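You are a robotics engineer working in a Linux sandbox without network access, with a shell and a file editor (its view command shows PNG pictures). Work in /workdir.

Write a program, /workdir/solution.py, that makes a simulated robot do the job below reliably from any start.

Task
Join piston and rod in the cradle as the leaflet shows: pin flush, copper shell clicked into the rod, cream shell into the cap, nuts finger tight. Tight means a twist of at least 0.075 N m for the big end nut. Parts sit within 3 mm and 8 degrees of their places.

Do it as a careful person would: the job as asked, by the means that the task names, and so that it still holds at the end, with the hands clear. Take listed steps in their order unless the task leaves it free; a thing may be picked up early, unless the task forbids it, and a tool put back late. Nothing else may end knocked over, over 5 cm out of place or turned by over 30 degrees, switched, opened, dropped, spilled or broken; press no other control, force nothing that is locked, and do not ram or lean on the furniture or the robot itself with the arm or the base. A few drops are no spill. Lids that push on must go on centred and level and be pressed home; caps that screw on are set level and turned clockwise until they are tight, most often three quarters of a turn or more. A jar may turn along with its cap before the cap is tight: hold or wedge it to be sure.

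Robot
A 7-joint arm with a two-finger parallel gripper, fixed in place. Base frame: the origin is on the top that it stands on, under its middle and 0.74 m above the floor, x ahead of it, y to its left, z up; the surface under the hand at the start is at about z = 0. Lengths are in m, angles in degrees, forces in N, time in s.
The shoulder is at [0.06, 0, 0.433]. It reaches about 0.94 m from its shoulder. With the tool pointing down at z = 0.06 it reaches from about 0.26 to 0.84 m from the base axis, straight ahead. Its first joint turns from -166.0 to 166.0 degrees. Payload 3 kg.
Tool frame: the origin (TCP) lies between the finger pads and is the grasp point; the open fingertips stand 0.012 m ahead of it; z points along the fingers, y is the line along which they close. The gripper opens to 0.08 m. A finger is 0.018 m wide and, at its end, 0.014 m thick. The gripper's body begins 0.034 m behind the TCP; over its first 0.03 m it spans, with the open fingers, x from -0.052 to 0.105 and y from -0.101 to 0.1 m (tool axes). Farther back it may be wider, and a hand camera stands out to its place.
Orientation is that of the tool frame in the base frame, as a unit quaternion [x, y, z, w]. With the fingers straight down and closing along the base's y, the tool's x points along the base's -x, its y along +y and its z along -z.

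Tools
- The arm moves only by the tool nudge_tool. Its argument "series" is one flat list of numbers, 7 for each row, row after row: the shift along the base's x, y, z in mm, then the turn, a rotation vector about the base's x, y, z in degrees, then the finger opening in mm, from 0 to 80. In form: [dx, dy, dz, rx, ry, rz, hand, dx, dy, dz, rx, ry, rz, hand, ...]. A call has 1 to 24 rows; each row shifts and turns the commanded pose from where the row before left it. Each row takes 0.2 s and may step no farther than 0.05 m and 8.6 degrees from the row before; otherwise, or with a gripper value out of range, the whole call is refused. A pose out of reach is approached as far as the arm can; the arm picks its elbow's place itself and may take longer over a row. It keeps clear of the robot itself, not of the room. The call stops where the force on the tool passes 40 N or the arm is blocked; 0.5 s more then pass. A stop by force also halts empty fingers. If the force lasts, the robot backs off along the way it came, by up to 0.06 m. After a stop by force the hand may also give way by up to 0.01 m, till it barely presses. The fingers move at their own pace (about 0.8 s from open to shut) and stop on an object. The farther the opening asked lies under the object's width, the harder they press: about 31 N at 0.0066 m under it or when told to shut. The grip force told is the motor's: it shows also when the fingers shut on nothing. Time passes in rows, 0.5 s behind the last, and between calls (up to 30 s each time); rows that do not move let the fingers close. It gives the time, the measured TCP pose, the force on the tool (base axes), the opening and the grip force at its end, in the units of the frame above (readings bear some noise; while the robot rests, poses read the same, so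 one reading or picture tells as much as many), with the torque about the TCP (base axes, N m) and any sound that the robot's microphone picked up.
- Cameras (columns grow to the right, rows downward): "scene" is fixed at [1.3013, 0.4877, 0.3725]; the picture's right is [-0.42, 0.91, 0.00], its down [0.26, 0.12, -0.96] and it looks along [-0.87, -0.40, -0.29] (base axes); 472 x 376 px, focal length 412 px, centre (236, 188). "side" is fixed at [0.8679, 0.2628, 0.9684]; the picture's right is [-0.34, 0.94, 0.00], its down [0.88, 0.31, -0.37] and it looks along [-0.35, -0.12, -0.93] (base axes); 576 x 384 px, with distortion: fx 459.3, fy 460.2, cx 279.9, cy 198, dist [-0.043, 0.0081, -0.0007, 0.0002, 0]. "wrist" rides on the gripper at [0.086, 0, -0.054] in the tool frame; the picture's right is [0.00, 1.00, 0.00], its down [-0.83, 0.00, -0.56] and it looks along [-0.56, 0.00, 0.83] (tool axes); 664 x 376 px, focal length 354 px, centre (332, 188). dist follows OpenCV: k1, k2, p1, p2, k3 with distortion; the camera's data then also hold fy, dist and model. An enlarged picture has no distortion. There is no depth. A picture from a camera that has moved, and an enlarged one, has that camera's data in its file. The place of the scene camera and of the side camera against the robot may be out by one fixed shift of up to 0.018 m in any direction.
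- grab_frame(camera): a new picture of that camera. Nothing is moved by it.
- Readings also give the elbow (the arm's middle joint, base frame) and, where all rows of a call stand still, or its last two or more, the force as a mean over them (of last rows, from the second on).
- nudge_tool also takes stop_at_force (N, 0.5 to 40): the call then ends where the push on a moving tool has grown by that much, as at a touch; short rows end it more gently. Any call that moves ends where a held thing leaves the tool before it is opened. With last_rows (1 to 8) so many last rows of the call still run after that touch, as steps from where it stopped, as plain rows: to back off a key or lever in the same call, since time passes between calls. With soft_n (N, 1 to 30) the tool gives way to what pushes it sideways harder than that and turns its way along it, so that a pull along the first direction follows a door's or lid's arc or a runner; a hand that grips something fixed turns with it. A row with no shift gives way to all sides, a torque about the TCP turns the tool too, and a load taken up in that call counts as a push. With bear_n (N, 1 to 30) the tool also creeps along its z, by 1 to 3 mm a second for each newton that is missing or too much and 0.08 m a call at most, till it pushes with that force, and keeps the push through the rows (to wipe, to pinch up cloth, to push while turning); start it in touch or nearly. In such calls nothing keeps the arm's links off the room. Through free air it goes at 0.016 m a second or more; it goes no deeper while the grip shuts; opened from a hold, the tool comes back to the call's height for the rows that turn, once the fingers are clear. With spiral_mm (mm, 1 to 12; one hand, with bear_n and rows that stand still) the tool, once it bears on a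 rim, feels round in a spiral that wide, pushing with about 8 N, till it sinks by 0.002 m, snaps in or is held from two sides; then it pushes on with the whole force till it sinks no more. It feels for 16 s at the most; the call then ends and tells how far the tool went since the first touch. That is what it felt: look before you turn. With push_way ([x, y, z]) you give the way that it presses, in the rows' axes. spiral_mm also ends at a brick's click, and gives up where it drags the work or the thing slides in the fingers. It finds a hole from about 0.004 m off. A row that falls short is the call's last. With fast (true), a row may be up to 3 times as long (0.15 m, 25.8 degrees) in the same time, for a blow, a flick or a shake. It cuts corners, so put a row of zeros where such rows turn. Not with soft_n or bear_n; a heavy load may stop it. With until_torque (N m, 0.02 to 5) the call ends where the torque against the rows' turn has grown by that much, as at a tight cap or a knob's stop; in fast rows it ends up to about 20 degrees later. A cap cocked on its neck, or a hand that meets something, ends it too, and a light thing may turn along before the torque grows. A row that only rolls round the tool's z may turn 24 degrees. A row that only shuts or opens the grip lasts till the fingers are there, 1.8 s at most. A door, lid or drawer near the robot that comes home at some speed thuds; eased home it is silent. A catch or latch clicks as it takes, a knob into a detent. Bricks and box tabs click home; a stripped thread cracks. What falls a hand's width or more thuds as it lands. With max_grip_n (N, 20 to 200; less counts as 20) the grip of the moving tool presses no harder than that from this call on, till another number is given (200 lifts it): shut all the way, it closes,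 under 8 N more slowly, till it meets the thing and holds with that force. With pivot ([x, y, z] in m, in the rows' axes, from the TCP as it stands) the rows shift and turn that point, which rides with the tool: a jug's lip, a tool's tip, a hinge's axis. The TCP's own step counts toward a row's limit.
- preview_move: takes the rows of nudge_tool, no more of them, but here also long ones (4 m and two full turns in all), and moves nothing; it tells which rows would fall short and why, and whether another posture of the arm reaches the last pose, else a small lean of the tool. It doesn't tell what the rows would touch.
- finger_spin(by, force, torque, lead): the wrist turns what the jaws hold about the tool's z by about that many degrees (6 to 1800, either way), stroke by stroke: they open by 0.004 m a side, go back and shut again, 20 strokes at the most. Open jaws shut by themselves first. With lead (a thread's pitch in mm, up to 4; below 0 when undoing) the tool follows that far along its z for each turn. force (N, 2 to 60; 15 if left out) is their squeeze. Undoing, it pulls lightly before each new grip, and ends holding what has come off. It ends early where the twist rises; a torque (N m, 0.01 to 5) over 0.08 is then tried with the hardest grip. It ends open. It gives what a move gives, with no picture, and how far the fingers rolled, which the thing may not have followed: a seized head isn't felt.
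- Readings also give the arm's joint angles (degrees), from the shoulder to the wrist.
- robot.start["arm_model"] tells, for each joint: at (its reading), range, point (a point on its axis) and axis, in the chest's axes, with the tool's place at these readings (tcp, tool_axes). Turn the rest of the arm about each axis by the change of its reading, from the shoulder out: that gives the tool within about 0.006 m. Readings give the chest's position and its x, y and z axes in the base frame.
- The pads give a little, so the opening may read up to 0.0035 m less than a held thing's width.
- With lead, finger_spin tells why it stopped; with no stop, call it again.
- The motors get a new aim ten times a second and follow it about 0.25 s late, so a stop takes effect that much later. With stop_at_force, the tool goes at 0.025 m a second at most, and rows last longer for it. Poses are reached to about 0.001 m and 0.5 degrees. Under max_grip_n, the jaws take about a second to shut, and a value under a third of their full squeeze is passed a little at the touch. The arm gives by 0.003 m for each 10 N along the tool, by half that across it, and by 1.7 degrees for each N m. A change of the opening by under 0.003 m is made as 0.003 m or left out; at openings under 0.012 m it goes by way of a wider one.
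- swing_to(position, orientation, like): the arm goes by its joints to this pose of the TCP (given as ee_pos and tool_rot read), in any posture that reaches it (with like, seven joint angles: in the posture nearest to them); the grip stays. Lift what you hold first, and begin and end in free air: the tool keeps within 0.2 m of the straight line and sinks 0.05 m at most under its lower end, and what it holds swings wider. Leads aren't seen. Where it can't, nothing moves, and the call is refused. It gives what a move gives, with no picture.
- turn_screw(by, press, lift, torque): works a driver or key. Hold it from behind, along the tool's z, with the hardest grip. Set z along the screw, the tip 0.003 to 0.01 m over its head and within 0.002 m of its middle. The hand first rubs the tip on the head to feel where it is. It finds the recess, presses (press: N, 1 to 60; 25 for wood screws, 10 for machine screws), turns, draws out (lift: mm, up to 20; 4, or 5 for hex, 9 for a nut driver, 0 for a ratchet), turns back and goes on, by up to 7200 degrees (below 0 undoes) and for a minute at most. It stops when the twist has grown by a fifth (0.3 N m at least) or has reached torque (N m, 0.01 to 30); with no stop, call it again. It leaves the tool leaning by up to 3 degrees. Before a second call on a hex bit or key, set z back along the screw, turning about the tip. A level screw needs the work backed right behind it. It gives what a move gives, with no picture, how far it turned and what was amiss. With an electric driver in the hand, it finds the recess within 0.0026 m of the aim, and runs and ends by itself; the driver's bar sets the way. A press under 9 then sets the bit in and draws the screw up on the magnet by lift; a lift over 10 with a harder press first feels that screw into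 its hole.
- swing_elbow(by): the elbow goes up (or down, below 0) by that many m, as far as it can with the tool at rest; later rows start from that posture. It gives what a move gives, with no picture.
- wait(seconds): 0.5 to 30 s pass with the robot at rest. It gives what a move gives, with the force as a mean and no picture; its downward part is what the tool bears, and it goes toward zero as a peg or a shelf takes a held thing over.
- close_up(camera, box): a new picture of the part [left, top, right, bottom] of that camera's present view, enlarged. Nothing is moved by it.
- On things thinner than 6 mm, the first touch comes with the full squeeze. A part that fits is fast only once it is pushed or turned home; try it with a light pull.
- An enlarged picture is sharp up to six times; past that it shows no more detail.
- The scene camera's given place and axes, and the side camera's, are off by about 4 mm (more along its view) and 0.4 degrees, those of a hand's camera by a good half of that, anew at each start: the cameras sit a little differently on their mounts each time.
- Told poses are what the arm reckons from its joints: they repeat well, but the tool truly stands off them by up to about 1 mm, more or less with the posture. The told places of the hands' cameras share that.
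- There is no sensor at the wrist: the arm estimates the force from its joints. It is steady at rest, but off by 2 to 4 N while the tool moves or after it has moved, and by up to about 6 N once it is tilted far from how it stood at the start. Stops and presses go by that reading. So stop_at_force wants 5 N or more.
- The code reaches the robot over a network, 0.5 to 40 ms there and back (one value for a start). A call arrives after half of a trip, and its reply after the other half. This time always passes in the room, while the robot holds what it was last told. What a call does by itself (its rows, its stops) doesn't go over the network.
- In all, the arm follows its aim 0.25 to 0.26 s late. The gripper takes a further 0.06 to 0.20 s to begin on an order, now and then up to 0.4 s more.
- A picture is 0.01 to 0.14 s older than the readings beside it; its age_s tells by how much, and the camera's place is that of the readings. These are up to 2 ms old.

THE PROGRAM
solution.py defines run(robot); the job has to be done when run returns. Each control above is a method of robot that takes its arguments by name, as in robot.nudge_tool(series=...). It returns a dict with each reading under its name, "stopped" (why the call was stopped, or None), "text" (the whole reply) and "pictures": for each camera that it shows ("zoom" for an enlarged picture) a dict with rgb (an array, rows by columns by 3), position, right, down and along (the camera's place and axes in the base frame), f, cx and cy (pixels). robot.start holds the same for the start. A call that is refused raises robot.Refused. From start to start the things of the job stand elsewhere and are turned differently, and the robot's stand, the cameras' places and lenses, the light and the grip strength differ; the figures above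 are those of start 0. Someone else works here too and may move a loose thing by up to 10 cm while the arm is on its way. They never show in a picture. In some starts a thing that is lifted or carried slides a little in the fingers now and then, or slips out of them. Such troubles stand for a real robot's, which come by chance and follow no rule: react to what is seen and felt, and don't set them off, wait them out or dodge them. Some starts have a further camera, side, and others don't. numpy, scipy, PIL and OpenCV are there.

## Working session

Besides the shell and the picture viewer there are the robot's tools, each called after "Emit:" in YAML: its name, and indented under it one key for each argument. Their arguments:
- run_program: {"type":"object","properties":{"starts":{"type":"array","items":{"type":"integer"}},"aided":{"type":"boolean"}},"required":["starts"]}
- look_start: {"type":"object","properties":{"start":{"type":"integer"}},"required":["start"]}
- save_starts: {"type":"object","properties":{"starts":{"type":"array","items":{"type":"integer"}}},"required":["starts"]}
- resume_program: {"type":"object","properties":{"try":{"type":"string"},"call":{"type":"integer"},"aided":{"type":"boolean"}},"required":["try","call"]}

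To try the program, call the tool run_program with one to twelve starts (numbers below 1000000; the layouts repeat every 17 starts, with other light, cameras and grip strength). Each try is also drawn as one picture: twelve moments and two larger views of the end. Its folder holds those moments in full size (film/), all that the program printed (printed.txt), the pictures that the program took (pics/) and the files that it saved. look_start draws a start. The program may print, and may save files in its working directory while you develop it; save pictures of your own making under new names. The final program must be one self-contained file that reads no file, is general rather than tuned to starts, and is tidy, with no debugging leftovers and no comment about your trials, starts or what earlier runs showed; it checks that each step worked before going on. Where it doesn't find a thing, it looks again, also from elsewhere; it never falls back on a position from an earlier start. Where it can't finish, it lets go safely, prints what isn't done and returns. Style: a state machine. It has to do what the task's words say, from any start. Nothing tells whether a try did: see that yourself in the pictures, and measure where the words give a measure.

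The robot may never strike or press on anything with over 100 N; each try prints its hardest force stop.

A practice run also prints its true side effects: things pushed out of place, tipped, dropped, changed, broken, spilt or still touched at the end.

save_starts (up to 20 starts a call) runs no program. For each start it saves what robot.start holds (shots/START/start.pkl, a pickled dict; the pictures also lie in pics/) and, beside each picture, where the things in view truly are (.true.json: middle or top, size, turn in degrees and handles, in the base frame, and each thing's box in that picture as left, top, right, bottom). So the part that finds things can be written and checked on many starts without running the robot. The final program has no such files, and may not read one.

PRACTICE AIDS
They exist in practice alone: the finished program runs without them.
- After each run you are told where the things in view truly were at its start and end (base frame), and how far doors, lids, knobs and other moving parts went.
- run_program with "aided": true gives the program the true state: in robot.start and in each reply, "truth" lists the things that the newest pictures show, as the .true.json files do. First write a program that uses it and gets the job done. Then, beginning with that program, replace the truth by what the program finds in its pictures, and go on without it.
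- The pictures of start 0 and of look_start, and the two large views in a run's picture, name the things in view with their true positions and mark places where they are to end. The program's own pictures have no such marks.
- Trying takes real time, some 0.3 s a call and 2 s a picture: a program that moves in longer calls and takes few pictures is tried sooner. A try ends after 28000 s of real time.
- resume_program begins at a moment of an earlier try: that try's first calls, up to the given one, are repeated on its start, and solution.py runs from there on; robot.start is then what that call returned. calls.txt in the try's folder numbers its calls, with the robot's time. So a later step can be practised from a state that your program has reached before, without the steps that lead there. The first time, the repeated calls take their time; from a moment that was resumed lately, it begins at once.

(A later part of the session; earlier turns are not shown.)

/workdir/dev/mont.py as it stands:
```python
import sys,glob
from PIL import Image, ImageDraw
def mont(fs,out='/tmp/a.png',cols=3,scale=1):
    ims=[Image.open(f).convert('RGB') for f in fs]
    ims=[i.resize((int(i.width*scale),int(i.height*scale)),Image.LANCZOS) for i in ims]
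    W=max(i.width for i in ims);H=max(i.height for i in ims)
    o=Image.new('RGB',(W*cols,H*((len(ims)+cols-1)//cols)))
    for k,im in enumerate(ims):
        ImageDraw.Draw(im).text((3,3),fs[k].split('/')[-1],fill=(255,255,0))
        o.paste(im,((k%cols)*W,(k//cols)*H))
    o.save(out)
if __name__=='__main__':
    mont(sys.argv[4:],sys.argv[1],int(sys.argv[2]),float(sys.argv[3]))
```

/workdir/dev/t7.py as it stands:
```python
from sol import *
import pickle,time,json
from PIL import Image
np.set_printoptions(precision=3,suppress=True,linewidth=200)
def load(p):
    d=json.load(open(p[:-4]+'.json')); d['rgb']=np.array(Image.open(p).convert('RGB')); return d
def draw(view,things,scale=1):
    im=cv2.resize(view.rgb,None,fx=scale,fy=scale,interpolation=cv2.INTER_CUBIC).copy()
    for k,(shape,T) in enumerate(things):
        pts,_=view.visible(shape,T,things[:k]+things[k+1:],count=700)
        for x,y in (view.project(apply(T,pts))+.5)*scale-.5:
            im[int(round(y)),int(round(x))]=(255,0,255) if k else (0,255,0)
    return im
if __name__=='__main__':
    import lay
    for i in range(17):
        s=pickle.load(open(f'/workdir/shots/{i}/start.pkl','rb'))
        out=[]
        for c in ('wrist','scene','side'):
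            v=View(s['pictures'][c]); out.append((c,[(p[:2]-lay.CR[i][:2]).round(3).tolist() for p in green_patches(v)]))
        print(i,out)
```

View /tmp/m.png

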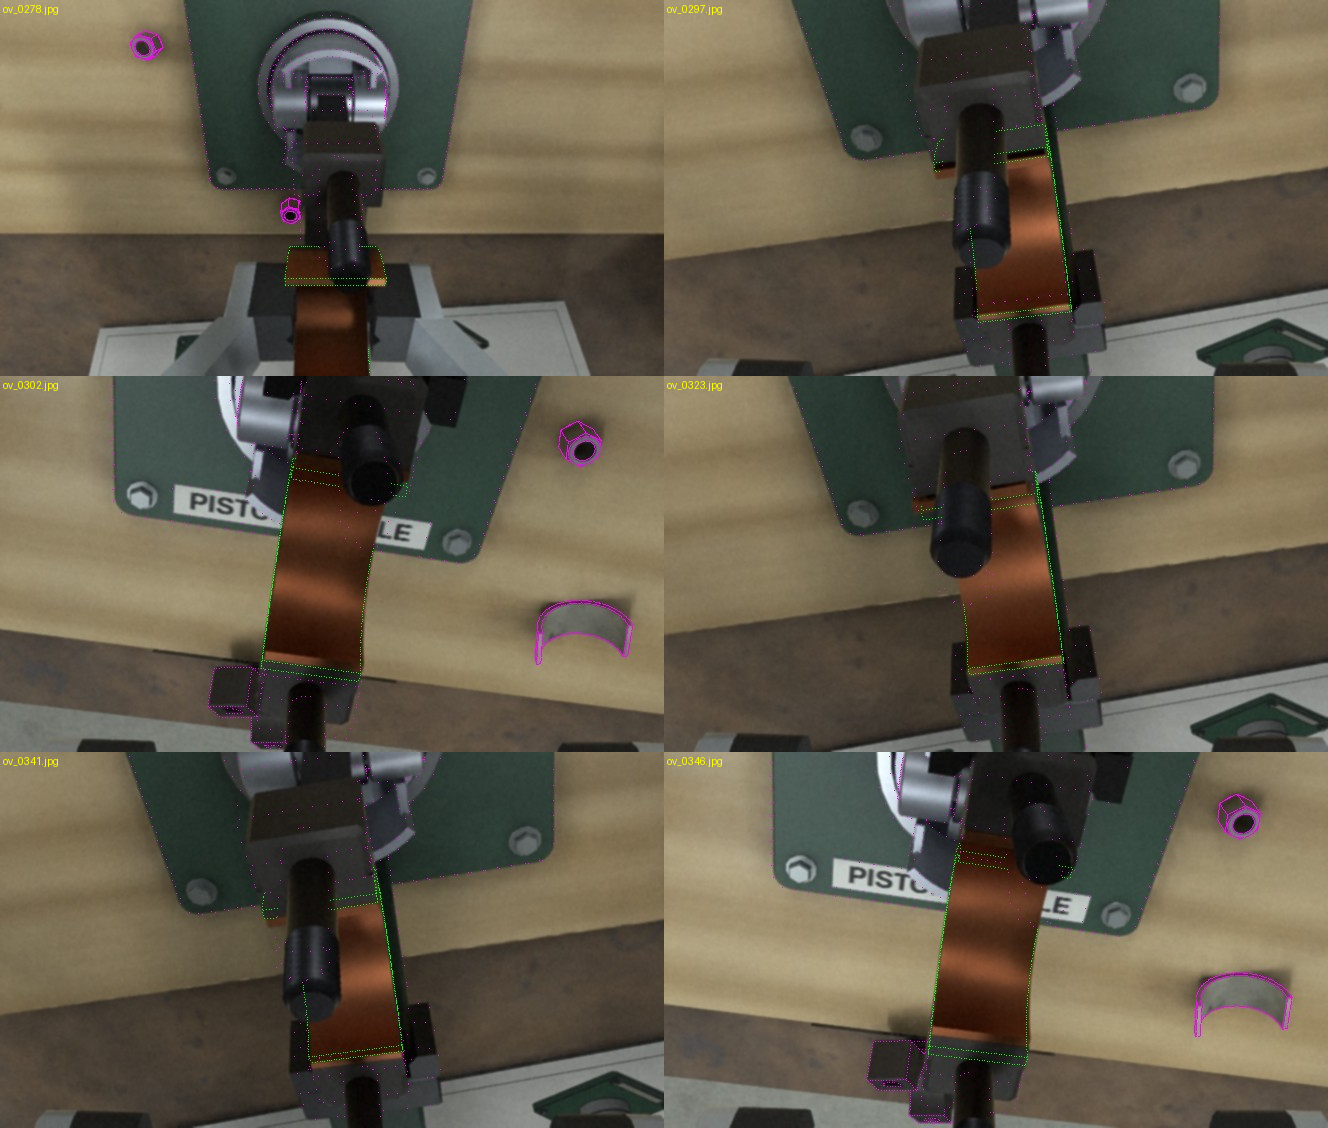

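```bash
cd /workdir && R=runs/029_start314; python3 dev/mont.py /tmp/m.png 2 1 $R/ov_0166.jpg $R/ov_0176.jpg $R/ov_0178.jpg $R/ov_0202.jpg $R/ov_0211.jpg $R/ov_0214.jpg; cat src/c_vision.py; cat dev/off.py
```

```text
# ------------------------------------------------------------------------------------ vision

CHANCE = 0.35       # the share of any outline that falls on edges in a busy picture


class View:
    """A picture with its camera's pose and the edges that it shows."""
    BINS = 12

    def __init__(self, picture, correction=np.eye(4)):
        axes = np.c_[picture['right'], picture['down'], picture['along']]
        self.told = pose(picture['position'], Rotation.from_matrix(axes).as_matrix())
        self.pose = self.nominal = self.told @ correction
        self.f, self.centre = picture['f'], np.array([picture['cx'], picture['cy']]) - 0.5
        self.tone = cv2.GaussianBlur(np.log(np.float32(picture['rgb']) + 20), (0, 0), 1.0)
        self.size = np.array(self.tone.shape[1::-1])
        self.hand = Boxes()
        dx, dy = (cv2.Sobel(self.tone, cv2.CV_32F, *order) / 8 for order in ((1, 0), (0, 1)))
        channel = np.argmax(dx ** 2 + dy ** 2, 2)[..., None]
        dx, dy = (np.take_along_axis(d, channel, 2)[..., 0] for d in (dx, dy))
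        self.noise = max(float(np.median(np.hypot(dx, dy))), 0.003)
        self.edges = cv2.Canny(np.int16(dx * 1e4), np.int16(dy * 1e4), self.noise * 2.5e4,
                               self.noise * 4.5e4, L2gradient=True) > 0
        self.facing, self.strength = np.arctan2(dy, dx)[self.edges], np.hypot(dx, dy)[self.edges] / self.noise
        self.distance = np.ones((self.BINS, *self.edges.shape), np.uint8)       # to edges, in quarter pixels
        for k, layer in enumerate(self.distance):
            layer[self.edges] = np.abs(np.sin(self.facing - k * np.pi / self.BINS)) > 0.3
            layer[:] = 4 * np.minimum(cv2.distanceTransform(layer, cv2.DIST_L2, 3), 63.75)

    @property
    def eye(self):
        return self.pose[:3, 3]

    def project(self, points):
        local = (points - self.eye) @ self.pose[:3, :3]
        return self.centre + self.f * local[..., :2] / np.maximum(local[..., 2:], 1e-3)

    def on_plane(self, pixels, height):
        """Where the rays of some pixels meet a level plane."""
        flat = (np.asarray(pixels) - self.centre) / self.f
        rays = np.concatenate([flat, np.ones_like(flat[..., :1])], -1) @ self.pose[:3, :3].T
        return self.eye + rays * (height - self.eye[2]) / np.minimum(rays[..., 2:], -1e-3)

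    def scale(self, point):
        """Pixels for each mm at a point."""
        return self.f * MM / max((point - self.eye) @ self.pose[:3, 2], 0.02)

    def inside(self, pixels):
        return ((pixels > 3) & (pixels < self.size - 4)).all(-1)

    def trace(self, points, directions):
        """The pixels of points on edges, and the edges' normals in the picture."""
        pixels = self.project(points)
        along = self.project(points + 1e-4 * directions) - pixels
        return pixels, unit(along[:, ::-1] * [1, -1] + 1e-12)

    def bins(self, normals):
        return np.round(np.arctan2(normals[:, 1], normals[:, 0]) * self.BINS / np.pi).astype(int) % self.BINS

    def visible(self, shape, T, others=(), count=500, creases=True):
        """The outline of a shape, in its own frame, as far as nothing hides it in this view."""
        points, directions = shape.outline(apply(inverse(T), self.eye), count, creases)
        world = apply(T, points)
        seen = self.inside(self.project(world)) & ~self.hand.at(self.pose).block(self.eye, world)
        for other, place in others:
            back = inverse(place)
            seen &= ~other.hides(apply(back, self.eye), apply(back, world))
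        return points[seen], directions[seen]

    def search(self, pixels, normals, reach):
        """How far along its normal the likeliest edge lies from each pixel, and how clear it is."""
        steps = np.arange(-int(2 * reach) - 3, int(2 * reach) + 4)
        profile = 0
        for aside in (-1.5, 0, 1.5):
            start = pixels + aside * normals[:, ::-1] * [1, -1]
            at = (start[:, None] + steps[:, None] * normals[:, None]).astype(np.float32)
            profile = profile + cv2.remap(self.tone, at, None, cv2.INTER_LINEAR, None, cv2.BORDER_REPLICATE) / 3
        slope = np.abs(profile[:, 2:] - profile[:, :-2]).max(2) / 2
        before, here, after = slope[:, :-2], slope[:, 1:-1], slope[:, 2:]
        clarity = np.clip((here / self.noise - 2) / 6, 0, 1) * ((here > before) & (here >= after))
        offset = steps[2:-2] + 0.5 * (before - after) / np.minimum(before - 2 * here + after, -1e-9)
        likely = np.sqrt(clarity) * here ** 0.25 * np.exp(-0.5 * (steps[2:-2] / reach) ** 2)
        best = np.arange(len(pixels)), likely.argmax(1)
        return np.where(clarity[best] > 0, offset[best], 0), clarity[best]


def stitch(upper, lower):
    """Two pictures, one above the other and at the same exposure."""
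    gain = np.float32(np.median((upper[-1] + 1.0) / (lower[0] + 1.0), axis=0))
    return np.vstack([upper / np.sqrt(gain), lower * np.sqrt(gain)])


def hits(shape, T, views, others=()):
    """For each visible point of a shape's outline, whether it lies on an edge of the pictures."""
    found = []
    for view in views:
        points, directions = view.visible(shape, T, others)
        pixels, normals = view.trace(apply(T, points), directions @ T[:3, :3].T)
        x, y = np.round(pixels).astype(int).T
        slack = max(1.5, 0.35 * view.scale(apply(T, shape.middle)))
        found += list(view.distance[view.bins(normals), y, x] <= 4 * slack)
    return np.array(found)


def agreement(shape, T, views, others=()):
    """The share of a shape's visible outline that the pictures bear out."""
    found = hits(shape, T, views, others)
    return found.sum() / max(len(found), 60 * len(views))


def evidence(shape, T, views, others=()):
    """How much more of a shape's outline the pictures bear out than chance would."""
    return (hits(shape, T, views, others) - CHANCE).sum()


def edge_equations(view, T, outline, reach):
    """Weighted equations for the twist of a pose that brings an outline onto a picture's edges."""
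    points, directions = outline
    world = apply(T, points)
    pixels, normals = view.trace(world, directions @ T[:3, :3].T)
    scale = view.scale(world.mean(0))
    reach = max(reach * scale, 1.5)
    offset, clarity = view.search(pixels, normals, reach)
    local = (world - view.eye) @ view.pose[:3, :3]
    pull = np.c_[normals, -(normals * local[:, :2]).sum(1) / local[:, 2]] * view.f / local[:, 2:]
    pull = pull @ view.pose[:3, :3].T
    weight = np.sqrt(clarity) / (1 + (offset / (0.6 * reach)) ** 2) / (1.0 + 0.3 * scale + 0.3 * reach)
    return world, pull * weight[:, None], offset * weight


def twist_rows(T, world, pull):
    """How a twist of the frame T moves points along their pull."""
    pull, arm = pull @ T[:3, :3], (world - T[:3, 3]) @ T[:3, :3]
    return np.c_[pull, np.cross(arm, pull)]


def spread(mm, degrees):
    """Standard deviations of a twist."""
    return np.r_[np.broadcast_to(mm, 3) * MM, np.radians(np.broadcast_to(degrees, 3))]


def refine(shape, T, views, doubt, reaches, others=(), anchors=(), sway=0.4, about=None):
    """Fit the pose of a shape to pictures, from a guess with the given doubt about a frame of the shape.

    Each view may stand off its pose by about sway mm; anchors, things with known poses, tell how.
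    Returns the pose; the views' poses are corrected in place.
    """
    deviation = np.r_[doubt, np.full(3 * len(views), sway * MM + 1e-9)]
    about = pose(shape.middle) if about is None else about
    state, guess = np.zeros(len(deviation)), T
    for view in views:
        view.pose = view.nominal
    for reach in reaches:
        things = [(shape, T), *anchors]
        outlines = [[view.visible(*thing, [*others, *things[:k], *things[k + 1:]], creases=reach < 0.8)
                     for k, thing in enumerate(things)] for view in views]
        for _ in range(2):
            normal, right = np.diag(deviation ** -2), -state / deviation ** 2
            for i, view in enumerate(views):
                for k, outline in enumerate(outlines[i]):
                    if len(outline[0]) < 8:
                        continue
                    place = things[k][1] if k else T
                    world, pull, offset = edge_equations(view, place, outline, min(reach, 1.0) if k else reach)
                    rows = np.zeros((len(pull), len(state)))
                    rows[:, 6 + 3 * i:9 + 3 * i] = -pull
                    if k == 0:
                        rows[:, :6] = twist_rows(T @ about, world, pull)
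                    normal, right = normal + rows.T @ rows, right + rows.T @ offset
            state = state + np.linalg.solve(normal, right)
            T = guess @ about @ twist(state[:6]) @ inverse(about)
            for i, view in enumerate(views):
                view.pose = moved(view.nominal, state[6 + 3 * i:9 + 3 * i])
    return T


def match(shape, guesses, view, radius, slack, level=True):
    """Slide each guessed pose over the picture by up to radius mm, on its level or across the view.

    Returns the poses, the best first.
    """
    scale = view.scale(apply(guesses[0], shape.middle))
    slack = max(slack * scale, 1.5)
    stride, span = max(int(slack), 1), int(radius * scale)
    steps = np.arange(-(span // stride), span // stride + 1) * stride
    pad = span + 1
    table = np.uint8(255 * np.exp(-0.5 * (np.arange(256) / 4 / slack) ** 2))
    merit = np.pad([cv2.LUT(layer, table) for layer in view.distance], [(0, 0), (pad, pad), (pad, pad)])
    slides = (steps[:, None] * merit.shape[2] + steps).ravel()
    results = []
    for T in guesses:
        eye = apply(inverse(T), view.eye)
        points, directions = shape.sketch(eye) if len(guesses) > 80 else view.visible(shape, T, count=300)
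        pixels, normals = view.trace(apply(T, points), directions @ T[:3, :3].T)
        seen = view.inside(pixels)
        x, y = np.round(pixels[seen]).astype(int).T + pad
        cells = np.ravel_multi_index((view.bins(normals[seen]), y, x), merit.shape)
        scores = merit.ravel()[cells[:, None] + slides].sum(0) / 255 - CHANCE * seen.sum()
        slide = steps[list(divmod(scores.argmax(), len(steps)))][::-1]
        middle = apply(T, shape.middle)
        if level:
            found = view.on_plane(view.project(middle) + slide, middle[2])
        else:
            found = middle + view.pose[:3, :2] @ slide * MM / view.scale(middle)
        results.append((scores.max(), moved(T, found - middle)))
    return [T for _, T in sorted(results, key=lambda result: -result[0])]


def calibrate(cradle, views, finger_view, tips):
    """Fit the camera's error on its mount and the cradle's pose to pictures of the cradle and the fingertips."""
    finger_view.pose = finger_view.told = MOUNT
    finger_view.hand = Boxes()
    sights = [(finger_view, tips, np.eye(4))] + [(view, CRADLE, cradle) for view in views]
    slides = [T[:3, 3] - match(shape, [T], view, 14, 1.0, level=False)[0][:3, 3] for view, shape, T in sights]
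    state = np.r_[np.zeros(12), np.ravel(slides)]
    deviation = np.r_[spread(3, 0.25), spread([20, 20, 1], [0.03, 0.03, 5]),
                      np.repeat([0.02] + [0.5] * len(views), 3) * MM]
    for reach in (1.5, 1.5, 1.5, 1, 1, 1, 0.7, 0.5, 0.3, 0.3):
        correction, place = twist(state[:6]), cradle @ twist(state[6:12])
        normal, right = np.diag(deviation ** -2), -state / deviation ** 2
        for i, (view, shape, T) in enumerate(sights):
            own, T = slice(12 + 3 * i, 15 + 3 * i), place if i else T
            view.pose = moved(view.told @ correction, state[own])
            world, pull, offset = edge_equations(view, T, view.visible(shape, T, (), 900, reach < 0.8), reach)
            rows = np.zeros((len(pull), len(state)))
            rows[:, :6], rows[:, own] = -twist_rows(view.pose, world, pull), -pull
            if i:
                rows[:, 6:12] = twist_rows(T, world, pull)
            normal, right = normal + rows.T @ rows, right + rows.T @ offset
        state = state + np.linalg.solve(normal, right)
    return twist(state[:6]), cradle @ twist(state[6:12])


def peaks(field, width, count):
    """The pixels and heights of the highest peaks of a field."""
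    rows, columns = np.nonzero((field > 0) & (field == cv2.dilate(field, np.ones((int(width) | 1,) * 2, np.uint8))))
    best = np.argsort(-field[rows, columns])[:count]
    return np.c_[columns, rows][best], field[rows, columns][best]


def green_spots(view, count=3):
    """The places at the height of the cradle's plate that are greenest against their surroundings."""
    green = view.tone[..., 1] - view.tone[..., 0]
    width = 50 * view.scale(view.on_plane(view.centre, 0))
    contrast = cv2.GaussianBlur(green, (0, 0), width) - cv2.GaussianBlur(green, (0, 0), 2 * width)
    return view.on_plane(peaks(contrast, 31, count)[0], PLATE_TOP * MM) * [1, 1, 0]


def busy_spots(view, chosen, radius, count):
    """The pixels round which the chosen edges of a picture run in most directions, and how busy it is there."""
    width, cell = 0.55 * radius / MM * view.scale(view.on_plane(view.centre, 0)), 4
    rows, columns = np.array(np.nonzero(view.edges)) // cell
    weights = chosen * np.clip(view.strength / 15, 0, 1)
    sums = np.zeros((*(view.size[::-1] // cell + 1), 3))
    np.add.at(sums, (rows, columns), weights[:, None] * np.cos(np.outer(view.facing, [0, 2, 2]) - [0, 0, np.pi / 2]))
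    sums = cv2.GaussianBlur(sums, (0, 0), width / cell, borderType=cv2.BORDER_CONSTANT)
    pixels, heights = peaks(sums[..., 0] - 0.75 * np.hypot(sums[..., 1], sums[..., 2]), 2 * width / cell, count)
    return (pixels + 0.5) * cell, heights * width / cell ** 2


def redness(view, T):
    """How much redder than blue a shell looks."""
    points = [(x, 20.5 * np.cos(a), -20.5 * np.sin(a)) for x in (-6, 0, 6) for a in np.linspace(0.2, np.pi - 0.2, 15)]
    x, y = np.clip(view.project(apply(T, np.array(points) * MM)), 0, view.size - 1).astype(int).T
    return np.median(view.tone[y, x, 0] - view.tone[y, x, 2])


def wobbles(shape):
    """Small turns about a shape's middle."""
    return np.array([pose(shape.middle) @ turn(*a) @ pose(-shape.middle) for a in product((-7, -3.5, 0, 3.5, 7), repeat=3)])


def attitudes(shape, ups=None):
    """Poses about a shape's middle, turned all round each of some upward directions; by default, all that differ."""
    step = np.clip(0.22 / shape.radius, 3, 15)
    if ups is None:
        step, height = max(step, 10), np.linspace(-0.995, 0.995, 240)
        around = np.arange(len(height)) * np.pi * (3 - np.sqrt(5))
        ups = np.c_[np.sqrt(1 - height ** 2)[:, None] * np.c_[np.cos(around), np.sin(around)], height]
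        ups = ups[ups[:, 1] > 0]
    yaws = [turn(z=a) for a in np.arange(0, 360, step)]
    return np.concatenate([yaws @ (aligning(up, EZ) @ pose(-shape.middle)) for up in ups])
"""offline access to a run's pictures: R=Run('023_start9'); R.view(55), R.mosaic(26), R.bench"""
import glob, json, pickle, sys, time
sys.path.insert(0,'/workdir/dev')
from sol import *
from PIL import Image
from t7 import load, draw
np.set_printoptions(precision=2, suppress=True, linewidth=200)
class Run:
    def __init__(s, name, state=None):
        s.d='/workdir/runs/'+name
        s.calls=[int(l.split()[0]) for l in open(s.d+'/calls.txt') if l.split()[-1] in ('close_up','grab_frame')]
        s.files=dict(zip(s.calls,sorted((f for f in glob.glob(s.d+'/pics/*.png') if '/000_' not in f),key=lambda f:int(f.split('/')[-1].split('_')[0]))))
        fs=sorted(glob.glob(s.d+'/state_*.pkl'),key=lambda f:int(f.split('_')[-1][:-4]))
        s.st=pickle.load(open(s.d+f'/state_{state}.pkl' if state else fs[-1],'rb'))
        s.bench=Bench(); s.bench.fixture.pose=s.st['cradle']
        for p,(T,f) in zip(s.bench.parts,s.st['parts']): p.pose,p.fitted=T,f
        for p,x in zip(s.bench.parts,s.st.get('solids',[])):
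            if x: p.shape=Shape(x)
        s.sight=Sight(None,s.bench)
    def wrap(s,p,opening=80):
        v=View(p,s.st['corr']); v.rgb=np.uint8(np.clip(p['rgb'],0,255)); v.hand=fingers(opening).grown(0.4).at(inverse(MOUNT@s.st['corr'])); return v
    def view(s,n,opening=80): return s.wrap(load(s.files[n]),opening)
    def mosaics(s): 
        out=[];skip=0
        for n in s.calls:
            if n>skip and all(n+k in s.files for k in range(4)): out.append(n+3); skip=n+3
        return out
    def mosaic(s,n):
        t=[load(s.files[k]) for k in range(n-3,n+1)]
        halves=[stitch(*[x['rgb'].swapaxes(0,1) for x in t[k:k+2]]).swapaxes(0,1) for k in (0,2)]
        return s.wrap({**t[0],'rgb':stitch(*halves)})
def show(items,out='/tmp/m.png',cols=3,crop=None):
    ims=[]
    for v,things in items:
        rgb=v.rgb; v.rgb=np.uint8(np.clip(255*(np.clip(rgb,0,255)/255)**0.7,0,255)); im=draw(v,things); v.rgb=rgb
        if im.shape[1]>700:
            x,y=np.clip(v.project(apply(things[0][1],things[0][0].middle)).astype(int),[166,94],v.size-[166,94])
            im=cv2.resize(im[y-94:y+94,x-166:x+166],None,fx=2,fy=2,interpolation=cv2.INTER_NEAREST)
        ims.append(im)
    while len(ims)%cols: ims.append(ims[0]*0)
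    Image.fromarray(np.vstack([np.hstack(ims[k:k+cols]) for k in range(0,len(ims),cols)])).save(out)
```

View /tmp/m.png

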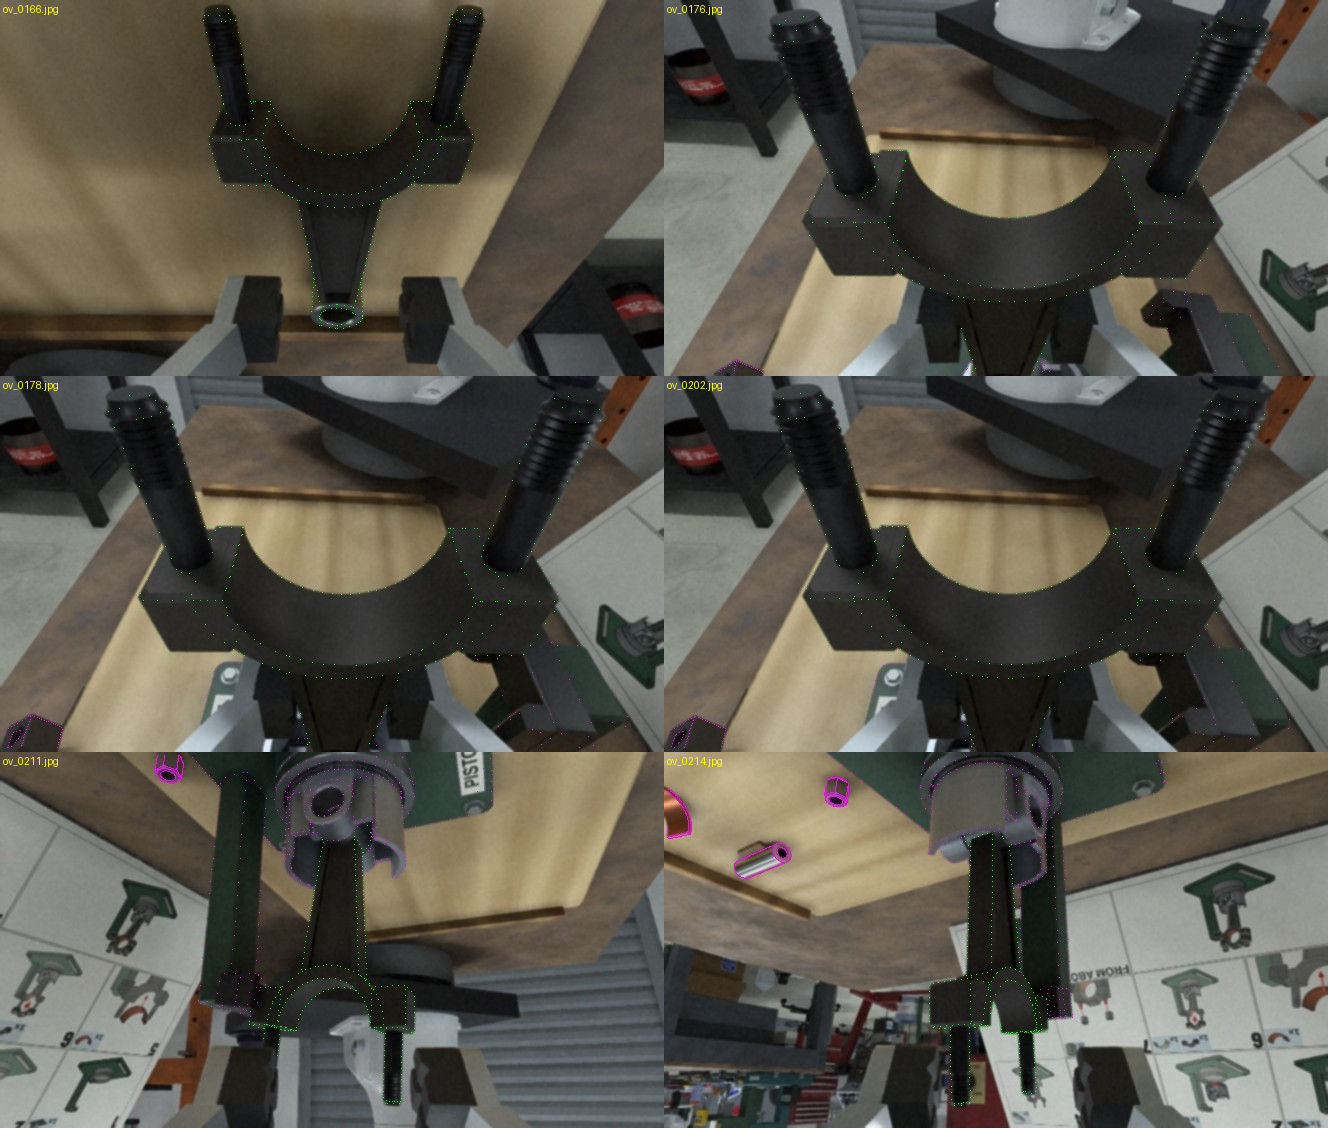

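```bash
cd /workdir && awk '/plan RunNut first/{f=1} f' runs/029_start320/log.txt | cut -c1-210 | head -90; for r in 307 308 309 311 315 318 320; do echo $r; grep -E "^press" runs/029_start$r/log.txt | awk '{print}' | grep -B0 snap | cut -c1-100; done
```

```text
plan RunNut first nut cost 2.0 w13 skew (0, 0, 0) tilt -0 > 7 [ 30.  48.  -4. 107.   7.  25. -86.] [  52.    4.    1.  146.  -14.   33. -101.]
  track first nut [569] 0.91/176 moved [ 0.53 -0.13  0.28] [ 0.15 -0.11 -0.01] sway [-0. -0.  0.]
  track first nut [577] 0.87/123 moved [ 0.04 -0.16  1.2 ] [-0.26  0.2  -0.05] sway [-0.02 -0.1   0.09]
  track first nut [579] 0.77/100 moved [-0.51 -0.25  0.8 ] [ 0.43 -0.34  0.  ] sway [ 0.04 -0.07  0.07]
enter first nut (0, 0) 1.59
 #582 finger_spin  {'by': 1080.0, 'force': 20, 'lead': 1.25, 'torque': 0.15} [344.4 349.  216.2] F [-1.0, -2.6, 2.7] T [0.2, -0.1, -0.03] o20.1/0.0   ['fingers rolled: 1080.0', 'strokes: 7']
spin 1080 [ 0.61 -0.04 18.89] 29.70596787529369 83.3
  track first nut [586] 0.92/194 moved [0.2  0.04 3.6 ] [ 0.1   0.09 -0.06] sway [-0.22 -0.09  0.16]
nut at [ 0.3  -0.16  3.98] -90.19002990016553 0.9178885630498533
 #588 finger_spin  {'by': 1030.8767694602386, 'force': 20, 'lead': 1.25, 'torque': 0.15} [344.2 348.3 213.5] F [0.5, -0.1, 0.6] T [0.17, 0.03, 0.05] o21.4/0.0   ['fingers rolled: 1031.0', 'strokes: 7']
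spin 1030.8767694602386 [-0.01 -0.05 16.17] 77.96876022129665 35.9
  track first nut [589] 0.90/166 moved [-0.41  0.7   3.94] [163.98 -73.06   0.24] sway [-0.04 -0.17  0.02]
nut at [-0.11 -0.83  0.03] 137.84072878928734 0.9006622516556292
  track first nut [590] 0.90/165 moved [ 0.03 -0.04 -0.04] [-0.02 -0.03  0.21] sway [-0.03 -0.19  0.01]
nut at [-0.06 -0.84 -0.  ] 138.04898764322098 0.8973509933774835
 #592 finger_spin  {'by': 40.0, 'force': 20, 'lead': 1.25, 'torque': 0.15} [344.4 348.7 211.5] F [-2.0, -2.1, 1.6] T [0.17, -0.4, 0.0] o21.4/0.2   ['fingers rolled: 40.0', 'strokes: 1']
spin 40 [ 0.42  0.35 14.2 ] 158.33650556780873 -41.4
  track first nut [593] 0.86/155 moved [ 0.07 -0.07  0.39] [-0.51  0.5  18.22] sway [-0.11 -0.21 -0.05]
nut at [ 0.04 -0.83  0.39] 156.27024315687717 0.8642384105960265
 #596 finger_spin  {'by': 40.0, 'force': 20, 'lead': 1.25, 'torque': 0.15} [345.2 347.6 213.1] F [-0.3, -0.9, 1.4] T [0.02, -0.31, -0.03] o21.4/0.0   ['fingers rolled: 40.0', 'strokes: 1']
spin 40 [ 0.21 -1.19 15.62] 176.2340237363032 -59.99999999999999
  track first nut [597] 0.88/177 moved [ 0.01 -0.11 -0.22] [-0.57 -0.35 17.18] sway [-0.25 -0.13  0.04]
nut at [ 0.15 -0.87  0.17] 173.45785814405886 0.8779761904761905
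 #599 finger_spin  {'by': 23.45785814405886, 'force': 20, 'lead': 1.25, 'torque': 0.15} [345.  347.8 211.4] F [-0.4, -0.8, 0.7] T [0.09, -0.2, 0.03] o21.4/0.0   ['fingers rolled: 24.0', 'strokes: 1']
spin 23.45785814405886 [ 0.21 -0.69 13.97] 149.7940966121917 -33.1
  track first nut [600] 0.89/163 moved [ 0.38 -0.09 -0.31] [  0.94   0.5  -83.56] sway [-0.02 -0.02 -0.  ]
nut at [ 0.29 -0.51 -0.15] 89.88727328706779 0.890728476821192
 #602 finger_spin  {'by': 40.0, 'force': 20, 'lead': 1.25, 'torque': 0.15} [344.2 348.5 211.4] F [-2.4, -0.9, 1.2] T [0.01, -0.38, 0.04] o21.4/0.1  the twist at the wrist rose to the torque asked for ['fingers 
spin 40 [ 0.14  0.36 14.1 ] -169.8716028383882 -71.9
  track first nut [603] 0.87/174 moved [0.31 0.09 0.05] [ -0.1    0.21 -13.91] sway [-0.2  -0.18  0.02]
nut at [ 0.6  -0.42 -0.1 ] 75.9776799481261 0.8686567164179104
== saved 604 t 967.2 real 1110 cpu 136
  track rod [607, 610] 0.80/183 moved [ 0.3  -0.2  -0.23] [-0.35  0.2   0.5 ] sway [ 0.22 -0.16  0.13]
rod moved (np.float64(0.6319569769991333), np.float64(0.6371359305922345)) 0.8039702233250621
  measure second nut [612, 614] 0.86/331 [  39.1  -187.56    7.08] up [0.87 0.5  0.  ] moved [-0.37  0.3  -0.4 ]
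plan LayDown second nut cost 4.3 w15 skew (0, 0, 0) tilt -46 > 44 [   9.   61.    5.   85.   20.   75. -158.] [ 18.  48.   1. 106.  35.  63.  22.]
  track second nut [618] 0.92/172 moved [-0.06  0.3   0.1 ] [-0.01 -0.11  0.03] sway [ 0. -0. -0.]
  track second nut [626] 1.00/180 moved [0.05 0.1  0.94] [-0.7   1.2  -0.04] sway [0.03 0.05 0.05]
  measure second nut [632, 635] 0.91/346 [  40.76 -130.05   18.78] up [-0.  0. -1.] moved [0.57 0.5  0.08]
== saved 635 t 1015.9 real 1149 cpu 144
  track rod [637, 640] 0.72/155 moved [ 0.31 -0.01  0.13] [ 0.3  -0.13 -0.54] sway [ 0.01 -0.17 -0.13]
rod moved (np.float64(0.5721208688977043), np.float64(0.6325555308473712)) 0.7246376811594203
  measure second nut [642, 646] 0.92/387 [  40.26 -130.39   18.32] up [-0.  0. -1.] moved [-0.11 -0.59 -0.46]
plan RunNut second nut cost 2.1 w13 skew (0, 0, 0) tilt -0 > 7 [   4.   40.   19.  128.  -42.   18. -120.] [  44.    2.    1.  147.  -14.   32. -108.]
  track second nut [650] 0.93/184 moved [-0.33 -0.45 -0.15] [-0.01 -0.16  0.01] sway [ 0. -0. -0.]
 #655 swing_to   [574.1 255.7 199.8] F [-0.2, -0.8, 7.2] T [-0.02, -0.13, -0.01] o0.0/31.7 [3, 26, 21, 128, -44, 19, -119] the held thing left the tool; the commanded pose is now the measured one ['heard: thud'
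Setback: the second nut has slipped out of the fingers.
 #656 nudge_tool [0. 0. 0. 0. 0. 0.] g6  [574.5 255.5 199.8] F [-2.6, -2.1, 1.4] T [0.06, -0.32, 0.08] o5.9/0.0   ['heard: thud, thud, thud']
== saved 657 t 1051.7 real 1172 cpu 148
  measure failed the second nut is not where it seemed to be 691 [ 68.64 -66.78  26.24]
  measure failed the second nut is not where it seemed to be 693 [229.34   9.35  18.53]
  measure failed the second nut is not where it seemed to be 733 [223.71   9.46  18.05]
  measure second nut [735, 739] 0.59/112 [ 68.07 -69.25  22.36] up [ 0.14 -0.03  0.99] moved [-0.98 -4.42 -6.1 ]
  track rod [741, 744] 0.71/135 moved [ 0.14 -0.05 -0.03] [ 0.04 -0.04  0.09] sway [-0.46 -0.38 -0.16]
rod moved (np.float64(0.18437879377004182), np.float64(0.10085815803973104)) 0.7123655913978495
  measure failed the second nut is not where it seemed to be 750 [ 68.07 -69.25  22.36]
Setback: the second nut is not where it seemed to be.
== saved 752 t 1150.3 real 1266 cpu 177
  measure second nut [787, 790] 0.55/100 [226.49   9.93  13.86] up [0.65 0.76 0.02] moved [-3.7  -2.84 -2.47]
  track rod [793, 797] 0.74/147 moved [-0.04  0.1  -0.28] [-0.11  0.01 -0.12] sway [0.21 0.36 0.44]
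rod moved (np.float64(0.2851888657062424), np.float64(0.15976635055759653)) 0.7413333333333333
  measure failed the second nut is not where it seemed to be 804 [226.49   9.93  13.86]
Setback: the second nut is not where it seemed to be.
== saved 806 t 1206.2 real 1312 cpu 187
  measure failed the second nut is not where it seemed to be 842 [ 68.82 -67.13  25.66]
  measure failed the second nut is not where it seemed to be 847 [225.24   8.76  18.64]
  measure second nut [885, 888] 0.59/146 [230.06  10.12   4.99] up [0.08 1.   0.  ] moved [  0.73   1.56 -14.23]
  track rod [891, 895] 0.73/144 moved [0.11 0.01 0.12] [ 0.03 -0.21 -0.25] sway [-0.19 -0.09  0.32]
rod moved (np.float64(0.36752006235358514), np.float64(0.32908148690231476)) 0.7270341207349081
  measure failed the second nut is not where it seemed to be 902 [230.06  10.12   4.99]
Setback: the second nut is not where it seemed to be.
== saved 904 t 1307.2 real 1406 cpu 214
  measure failed the second nut is not where it seemed to be 940 [ 68.83 -67.22  26.41]
  measure failed the second nut is not where it seemed to be 945 [229.44   9.6   15.83]
  measure second nut [949, 956] 0.55/95 [-67.09  67.21  21.56] up [-0.08  0.02 -1.  ] moved [ 1.67  7.16 -8.39]
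  track rod [961, 964] 0.72/156 moved [-0.38 -0.    0.1 ] [-0.07 -0.08  0.1 ] sway [ 0.09 -0.14 -0.07]
rod moved (np.float64(0.31777488621903466), np.float64(0.1521084146072725)) 0.7242206235011991
  measure second nut [967, 975] 0.68/146 [-67.64  67.85  19.69] up [ 0. -0.  1.] moved [-0.84  0.07 -1.87]
Setback: the second nut cannot be got at.
== saved 977 t 1404.0 real 1491 cpu 240
  track rod [981, 984] 0.73/164 moved [-0.24 -0.2   0.07] [-0.05  0.11  0.25] sway [-0.    0.43 -0.59]
rod moved (np.float64(0.44172880557139227), np.float64(0.2784423011100375)) 0.7297921478060047
  measure failed the second nut is not where it seemed to be 994 [-67.64  67.85  19.69]
Setback: the second nut is not where it seemed to be.
Not fitted: second nut.
307
press [-0.47  0.78  7.19] [-1.3  0.4  1.4] heard: snap
--
press [0.49 0.03 7.24] [-2.9 -4.2 19.3] heard: snap
308
press [0.05 1.79 7.02] [-0.5  0.6  1. ] heard: snap
--
press [1.02 0.   7.79] [-3.3 -1.5 21.8] heard: snap
309
press [-0.54  0.48  7.3 ] [-1.4  0.1  0.4] heard: snap
--
press [ 0.3  -0.22  6.89] [-1.4 -2.6 25.5] heard: snap
311
press [0.04 0.95 7.94] [ 0.1 -1.6  1. ] heard: snap
--
press [-0.17 -0.26  6.77] [-4.5  1.5 33. ] heard: snap
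315
press [0.41 1.25 6.98] [-0.2  0.1  0.8] heard: snap
--
press [0.51 0.06 7.3 ] [-3.9 -1.1 24.6] heard: snap
318
press [-0.07  1.41  7.2 ] [0.  0.7 1.5] heard: snap
--
press [0.89 0.14 7.18] [-1.7  0.4 28.6] heard: snap
320
press [0.11 1.12 7.33] [ 0.5  0.5 -0.9] heard: snap
--
press [0.35 0.06 7.44] [-4.9 -2.7 27.4] heard: snap
```

```bash
cd /workdir && awk '/plan ClickShell copper/{f=1} f' runs/029_start311/log.txt | grep -v -E "redness|^press" | cut -c1-230 | head -50; echo; grep -B7 -A8 "did not get the pin" runs/029_start307/log.txt | cut -c1-220; echo; awk '/plan InsertPin/{f=1} f' runs/029_start309/log.txt | cut -c1-200 | head -24
```

```text
plan ClickShell copper shell cost 2.3 w19.6 skew (0, 0, 0) tilt 0 > 7 [ 15.  43. -11. 119.  23.  20. -44.] [ -2.  -0.   6. 159. -20.  23. -69.]
  track copper shell [395] 0.99/223 moved [-0.06 -0.4  -0.25] [ 0.16  0.1  -0.02] sway [-0. -0.  0.]
 #401 swing_to   [460.   22.2 218.7] F [0.4, 1.6, -1.9] T [0.01, 0.15, 0.11] o0.0/33.2 [4, 1, 0, 156, -14, 23, -71] the held thing left the tool; the commanded pose is now the measured one ['heard: thud', 'stopped: the held thing 
Setback: the copper shell has slipped out of the fingers.
== saved 403 t 573.9 real 686 cpu 118
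  measure copper shell [448, 451] 0.97/535 [182.98  53.55  22.03] up [-1. -0.  0.] moved [0.35 0.19 0.02]
  measure copper shell [453, 455] 0.97/521 [183.12  53.77  22.11] up [-1.  0.  0.] moved [0.13 0.22 0.07]
plan LayDown copper shell cost 10.9 w43 skew (0, 0, 0) tilt -18 > 52 [ 16.  55.   4.  94. 138. -27. -87.] [-10.  56.   2.  90.  38.  75.  27.]
  track copper shell [461] 0.99/292 moved [-0.05  0.01 -0.78] [-0.08  0.11  0.12] sway [-0.  0. -0.]
Setback: swing_to was refused: it found no way there; nothing moved.
== saved 472 t 649.1 real 759 cpu 128
  measure copper shell [476, 478] 0.97/530 [183.38  53.27  22.3 ] up [-1.  0.  0.] moved [ 0.09 -0.45 -0.66]
plan LayDown copper shell cost 13.3 w43 skew (0, 0, 0) tilt -18 > 57 [ 16.  54.   4.  95. 139. -28. -87.] [-14.  50.   3. 105.  63.  64.  28.]
  track copper shell [482] 1.00/293 moved [ 0.18  0.21 -0.39] [-0.02  0.06  0.09] sway [-0.  0.  0.]
Setback: swing_to was refused: it found no way there; nothing moved.
== saved 495 t 688.9 real 795 cpu 133
  measure copper shell [499, 502] 0.92/495 [183.11  53.4   22.41] up [-1.  0.  0.] moved [-0.17 -0.22  0.31]
plan LayDown copper shell cost 16.2 w43 skew (0, 0, 0) tilt -18 > 52 [ 16.  55.   4.  94. 138. -27. -87.] [ 10.  67.  -1.  68. -15.  95. -15.]
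  track copper shell [507] 0.98/285 moved [ 0.41 -0.14 -0.56] [0.06 0.11 0.08] sway [-0.  0.  0.]
Setback: swing_to was refused: it found no way there; nothing moved.
 #515 nudge_tool [  0.    0.  -30.3   0.    0.    0. ] g0 {'stop_at_force': 5} [616.   63.5  33.9] F [0.6, 0.4, -0.8] T [0.15, -0.05, -0.15] o44.0/42.8  stopped in row 12: FORCE's line, as far along as the tool got 
== saved 519 t 728.7 real 832 cpu 137
  measure copper shell [523, 526] 0.97/532 [182.66  53.7   22.14] up [-1. -0.  0.] moved [-0.65  0.42 -7.29]
plan LayDown copper shell cost 18.9 w43 skew (0, 0, 0) tilt -18 > 57 [ 16.  54.   4.  95. 139. -28. -87.] [-10.  43.   1. 119.  99.  52.  20.]
  track copper shell [530] 0.99/290 moved [ 0.12  0.05 -0.77] [0.01 0.09 0.05] sway [-0.  0.  0.]
 #534 nudge_tool [-1.89  1.55 42.26  0.21 -0.04  0.18] g0  [610.8  67.4  79.4] F [-0.9, 0.9, 1.5] T [-0.04, -0.03, -0.12] o25.7/0.1  stopped in row 3: the held thing left the tool; the commanded pose is now the measured one 
Setback: the copper shell has slipped out of the fingers.
== saved 536 t 761.4 real 860 cpu 142
  measure copper shell [576, 579] 0.66/249 [180.01  59.17  22.88] up [0. 0. 1.] moved [-0.43 -0.67  1.5 ]
  measure copper shell [581, 584] 0.96/496 [180.07  59.44  22.9 ] up [-0. -0.  1.] moved [0.06 0.28 0.02]
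plan ClickShell copper shell cost 2.3 w19.6 skew (0, 0, 0) tilt 0 > 7 [ -3.  43.   7. 118. -15.  20. -26.] [ -2.  -0.   6. 159. -20.  23. -69.]
  track copper shell [588] 0.99/224 moved [ 0.17  0.36 -0.09] [-0.11 -0.06 -0.01] sway [-0. -0.  0.]
  track copper shell [596] 0.99/96 moved [ 0.06 -0.24 -1.71] [ 0.29 -0.04  0.08] sway [-0.06  0.03  0.12]
  track copper shell [598] 0.87/69 moved [ 0.28 -0.32 -0.63] [0.73 0.04 0.12] sway [ 0.16 -0.45 -0.2 ]
enter copper shell (0, 0) 1.01
 #604 nudge_tool [  0.05  -2.32 -17.85   0.     0.     0.  ] g0 {'stop_at_force': 5} [439.8  16.2 170.7] F [0.1, 0.1, 0.9] T [-0.18, -0.02, -0.12] o0.0/29.3  stopped in row 7: FORCE's line, as far along as the tool got ['heard: sn
  track copper shell [608, 613] 0.87/345 moved [0.14 0.2  0.14] [-0.26  0.14 -0.09] sway [ 0.14 -0.25 -0.01]
inspect copper shell [0.16 0.25 0.13] [-0.26  0.14 -0.09]
== saved 613 t 848.2 real 949 cpu 152
  measure cap [616, 620] 0.78/260 [  70.84 -126.36   27.58] up [-0. -0. -1.] moved [-0.02 -0.11  0.19]
  measure cream shell [623, 626] 0.37/19 [ 150.84 -179.92   17.4 ] up [0.53 0.53 0.66] moved [0.46 0.03 0.03]
plan LayDown cream shell cost 3.9 w43 skew (0, 0, 0) tilt -35 > 24 [-27.  55.   0.  89.  23.  67. -89.] [-2. 48. -0. 99. -1. 57. -2.]
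  track cream shell [630] 0.92/251 moved [ 0.01  0.04 -0.49] [0.   0.02 0.11] sway [ 0. -0.  0.]
  track cream shell [638] 0.99/251 moved [-0.1  -0.08 -0.55] [ 0.06 -0.23 -0.13] sway [0.01 0.11 0.04]
  measure cream shell [644, 646] 0.95/546 [179.86 -29.25  22.88] up [-0. -0.  1.] moved [-0.14  0.75  0.11]
== saved 646 t 902.5 real 995 cpu 161
  measure cap [649, 652] 0.82/283 [  70.73 -126.3    27.5 ] up [-0. -0. -1.] moved [-0.11  0.06 -0.07]
  measure cream shell [655, 659] 0.68/286 [179.64 -29.62  22.94] up [ 0. -0.  1.] moved [-0.22 -0.37  0.06]
plan ClickShell cream shell cost 1.9 w19.6 skew (0, 0, 0) tilt 0 > -0 [-16.  43.  11. 119. -23.  20. -77.] [-48.  38.  24. 134. -54.  18. -20.]
  track cream shell [662] 0.99/223 moved [-0.01  0.57  0.16] [-0.04 -0.06  0.02] sway [ 0. -0. -0.]

lean 0.41275294248281696 (np.float64(0.41275294248281696), np.float64(0.8191335853308803))
  track rod [165, 169] 0.75/250 moved [-0.15  0.21 -0.59] [-0.22  0.1   0.  ] sway [-0.02 -0.05  0.1 ]
inspect rod [-0.26 -0.02 -0.59] [-0.22  0.1   0.  ]
== saved 169 t 244.3 real 345 cpu 64
  measure pin [172, 175] 0.73/245 [229.79  10.49  19.43] up [0.04 0.   1.  ] moved [-0.82  0.42 -1.04]
plan LayDown pin cost 5.3 w16 skew (0, 0, 0) tilt 6 > 4 [50. 57.  0. 83.  0. 47.  2.] [39. 51. -0. 96.  5. 36. 35.]
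  track pin [178] 0.76/126 moved [-0.27  0.99  0.16] [ 0.01  0.2  -1.5 ] sway [-0. -0.  0.]
Setback: the fingers did not get the pin.
== saved 187 t 274.8 real 375 cpu 69
  measure pin [189, 191] 0.87/332 [230.13   9.62  19.97] up [0. 0. 1.] moved [ 0.85 -0.37  0.54]
plan InsertPin pin cost 4.6 w16 skew (0, 0, 0) tilt -16 > -16 [  46.   74.    7.   51.   -6.   71. -174.] [  36.   42.   14.  111.  -12.   45. -168.]
  track pin [194] 0.88/142 moved [ 0.01 -0.11  0.4 ] [0.01 0.22 0.02] sway [-0.  0. -0.]
  track pin [203] 0.89/82 moved [-0.15  0.09  0.53] [0.02 0.75 0.01] sway [ 0.06 -0.06 -0.01]
  track pin [205] 0.93/89 moved [ 0.18 -0.08  0.04] [-0.02 -0.32 -0.02] sway [-0.07  0.05 -0.01]
enter pin (0, 0) 0.66
 #218 nudge_tool [-23.69 -23.69   0.04   0.     0.     0.  ] g0 {'stop_at_force': 6} [372.3 379.1  72.4] F [-1.1, 1.8, 0.3] T [-0.02, -0.02, 0.16] o0.0/27.0  stopped in row 14: FORCE's line, as far along as the tool got 

plan InsertPin pin cost 3.5 w16 skew (0, 0, 0) tilt -22 > -24 [ 97.  54. -19. 102.  82.  16. -81.] [  53.   51.   23.   97.  -28.   62. -179.]
  track pin [191] 0.72/93 moved [0.11 0.29 0.01] [ 0.01  0.18 -0.1 ] sway [-0.  0. -0.]
  track pin [199] 0.85/88 moved [0.26 0.18 0.64] [0.04 1.44 0.02] sway [ 0.18 -0.03  0.  ]
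  track pin [201] 0.89/95 moved [-1.03  0.02  0.19] [-0.02  0.23 -0.33] sway [-0.17  0.07  0.04]
 #203 nudge_tool [ -0.28 -29.5    0.08   0.     0.     0.  ] g0 {'stop_at_force': 6} [245.  500.7  77.5] F [0.0, 2.3, 1.8] T [-0.04, 0.1, -0.06] o14.7/45.4  stopped in row 12: FORCE's line, as far alo
enter pin (0, 0) 5.73
  track pin [205] 0.84/87 moved [-0.48 -0.08  0.16] [-0.01  0.77 -0.01] sway [-0.07  0.03  0.07]
 #207 nudge_tool [ -0.28 -29.5    0.08   0.     0.     0.  ] g0 {'stop_at_force': 6} [245.3 500.9  77.8] F [2.3, 0.5, 0.2] T [0.0, 0.27, -0.05] o14.7/44.6  stopped in row 12: FORCE's line, as far alon
enter pin (0, 0) 5.64
  track pin [209] 0.93/103 moved [-0.01  0.04  0.06] [ 0.    0.76 -0.04] sway [ 0.04 -0.01  0.05]
 #211 nudge_tool [ -0.28 -29.5    0.08   0.     0.     0.  ] g0 {'stop_at_force': 6} [245.4 500.4  77.9] F [0.8, -0.2, 1.4] T [-0.16, 0.08, -0.03] o14.7/45.3  stopped in row 12: FORCE's line, as far a
enter pin (0.8, 0.0) 5.15
  track pin [214] 0.90/97 moved [-0.18  0.09  0.06] [-0.    0.28 -0.19] sway [0.04 0.   0.07]
 #216 nudge_tool [ -0.28 -29.5    0.08   0.     0.     0.  ] g0 {'stop_at_force': 6} [244.4 518.1  78.8] F [1.0, 1.1, 0.6] T [0.0, 0.15, -0.05] o14.7/45.0  stopped in row 5: FORCE's line, as far along
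enter pin (-0.8, 0.0) 22.63
  track pin [218] 0.93/103 moved [-0.1  -0.26 -0.37] [-0.02 -0.65  0.23] sway [-0.1   0.02 -0.  ]
enter pin (0.0, 0.8) 0.86
 #229 nudge_tool [ -0.3  -32.26   0.09   0.     0.     0.  ] g0 {'stop_at_force': 6} [244.5 481.5  72.5] F [1.5, 3.7, 0.5] T [-0.1, -0.09, -0.17] o0.0/35.0  stopped in row 13: FORCE's line, as far alo
pin left 1.2338235628540064
  track pin [235, 238] 0.92/149 moved [-0.39 -0.02 -0.03] [-0.   -0.01 -0.  ] sway [-0.16 -0.25 -0.28]
inspect pin [-0.39 -0.02 -0.03] [-0.   -0.01 -0.  ]
== saved 238 t 349.2 real 453 cpu 77
  redness 0.83
  redness 0.8
```

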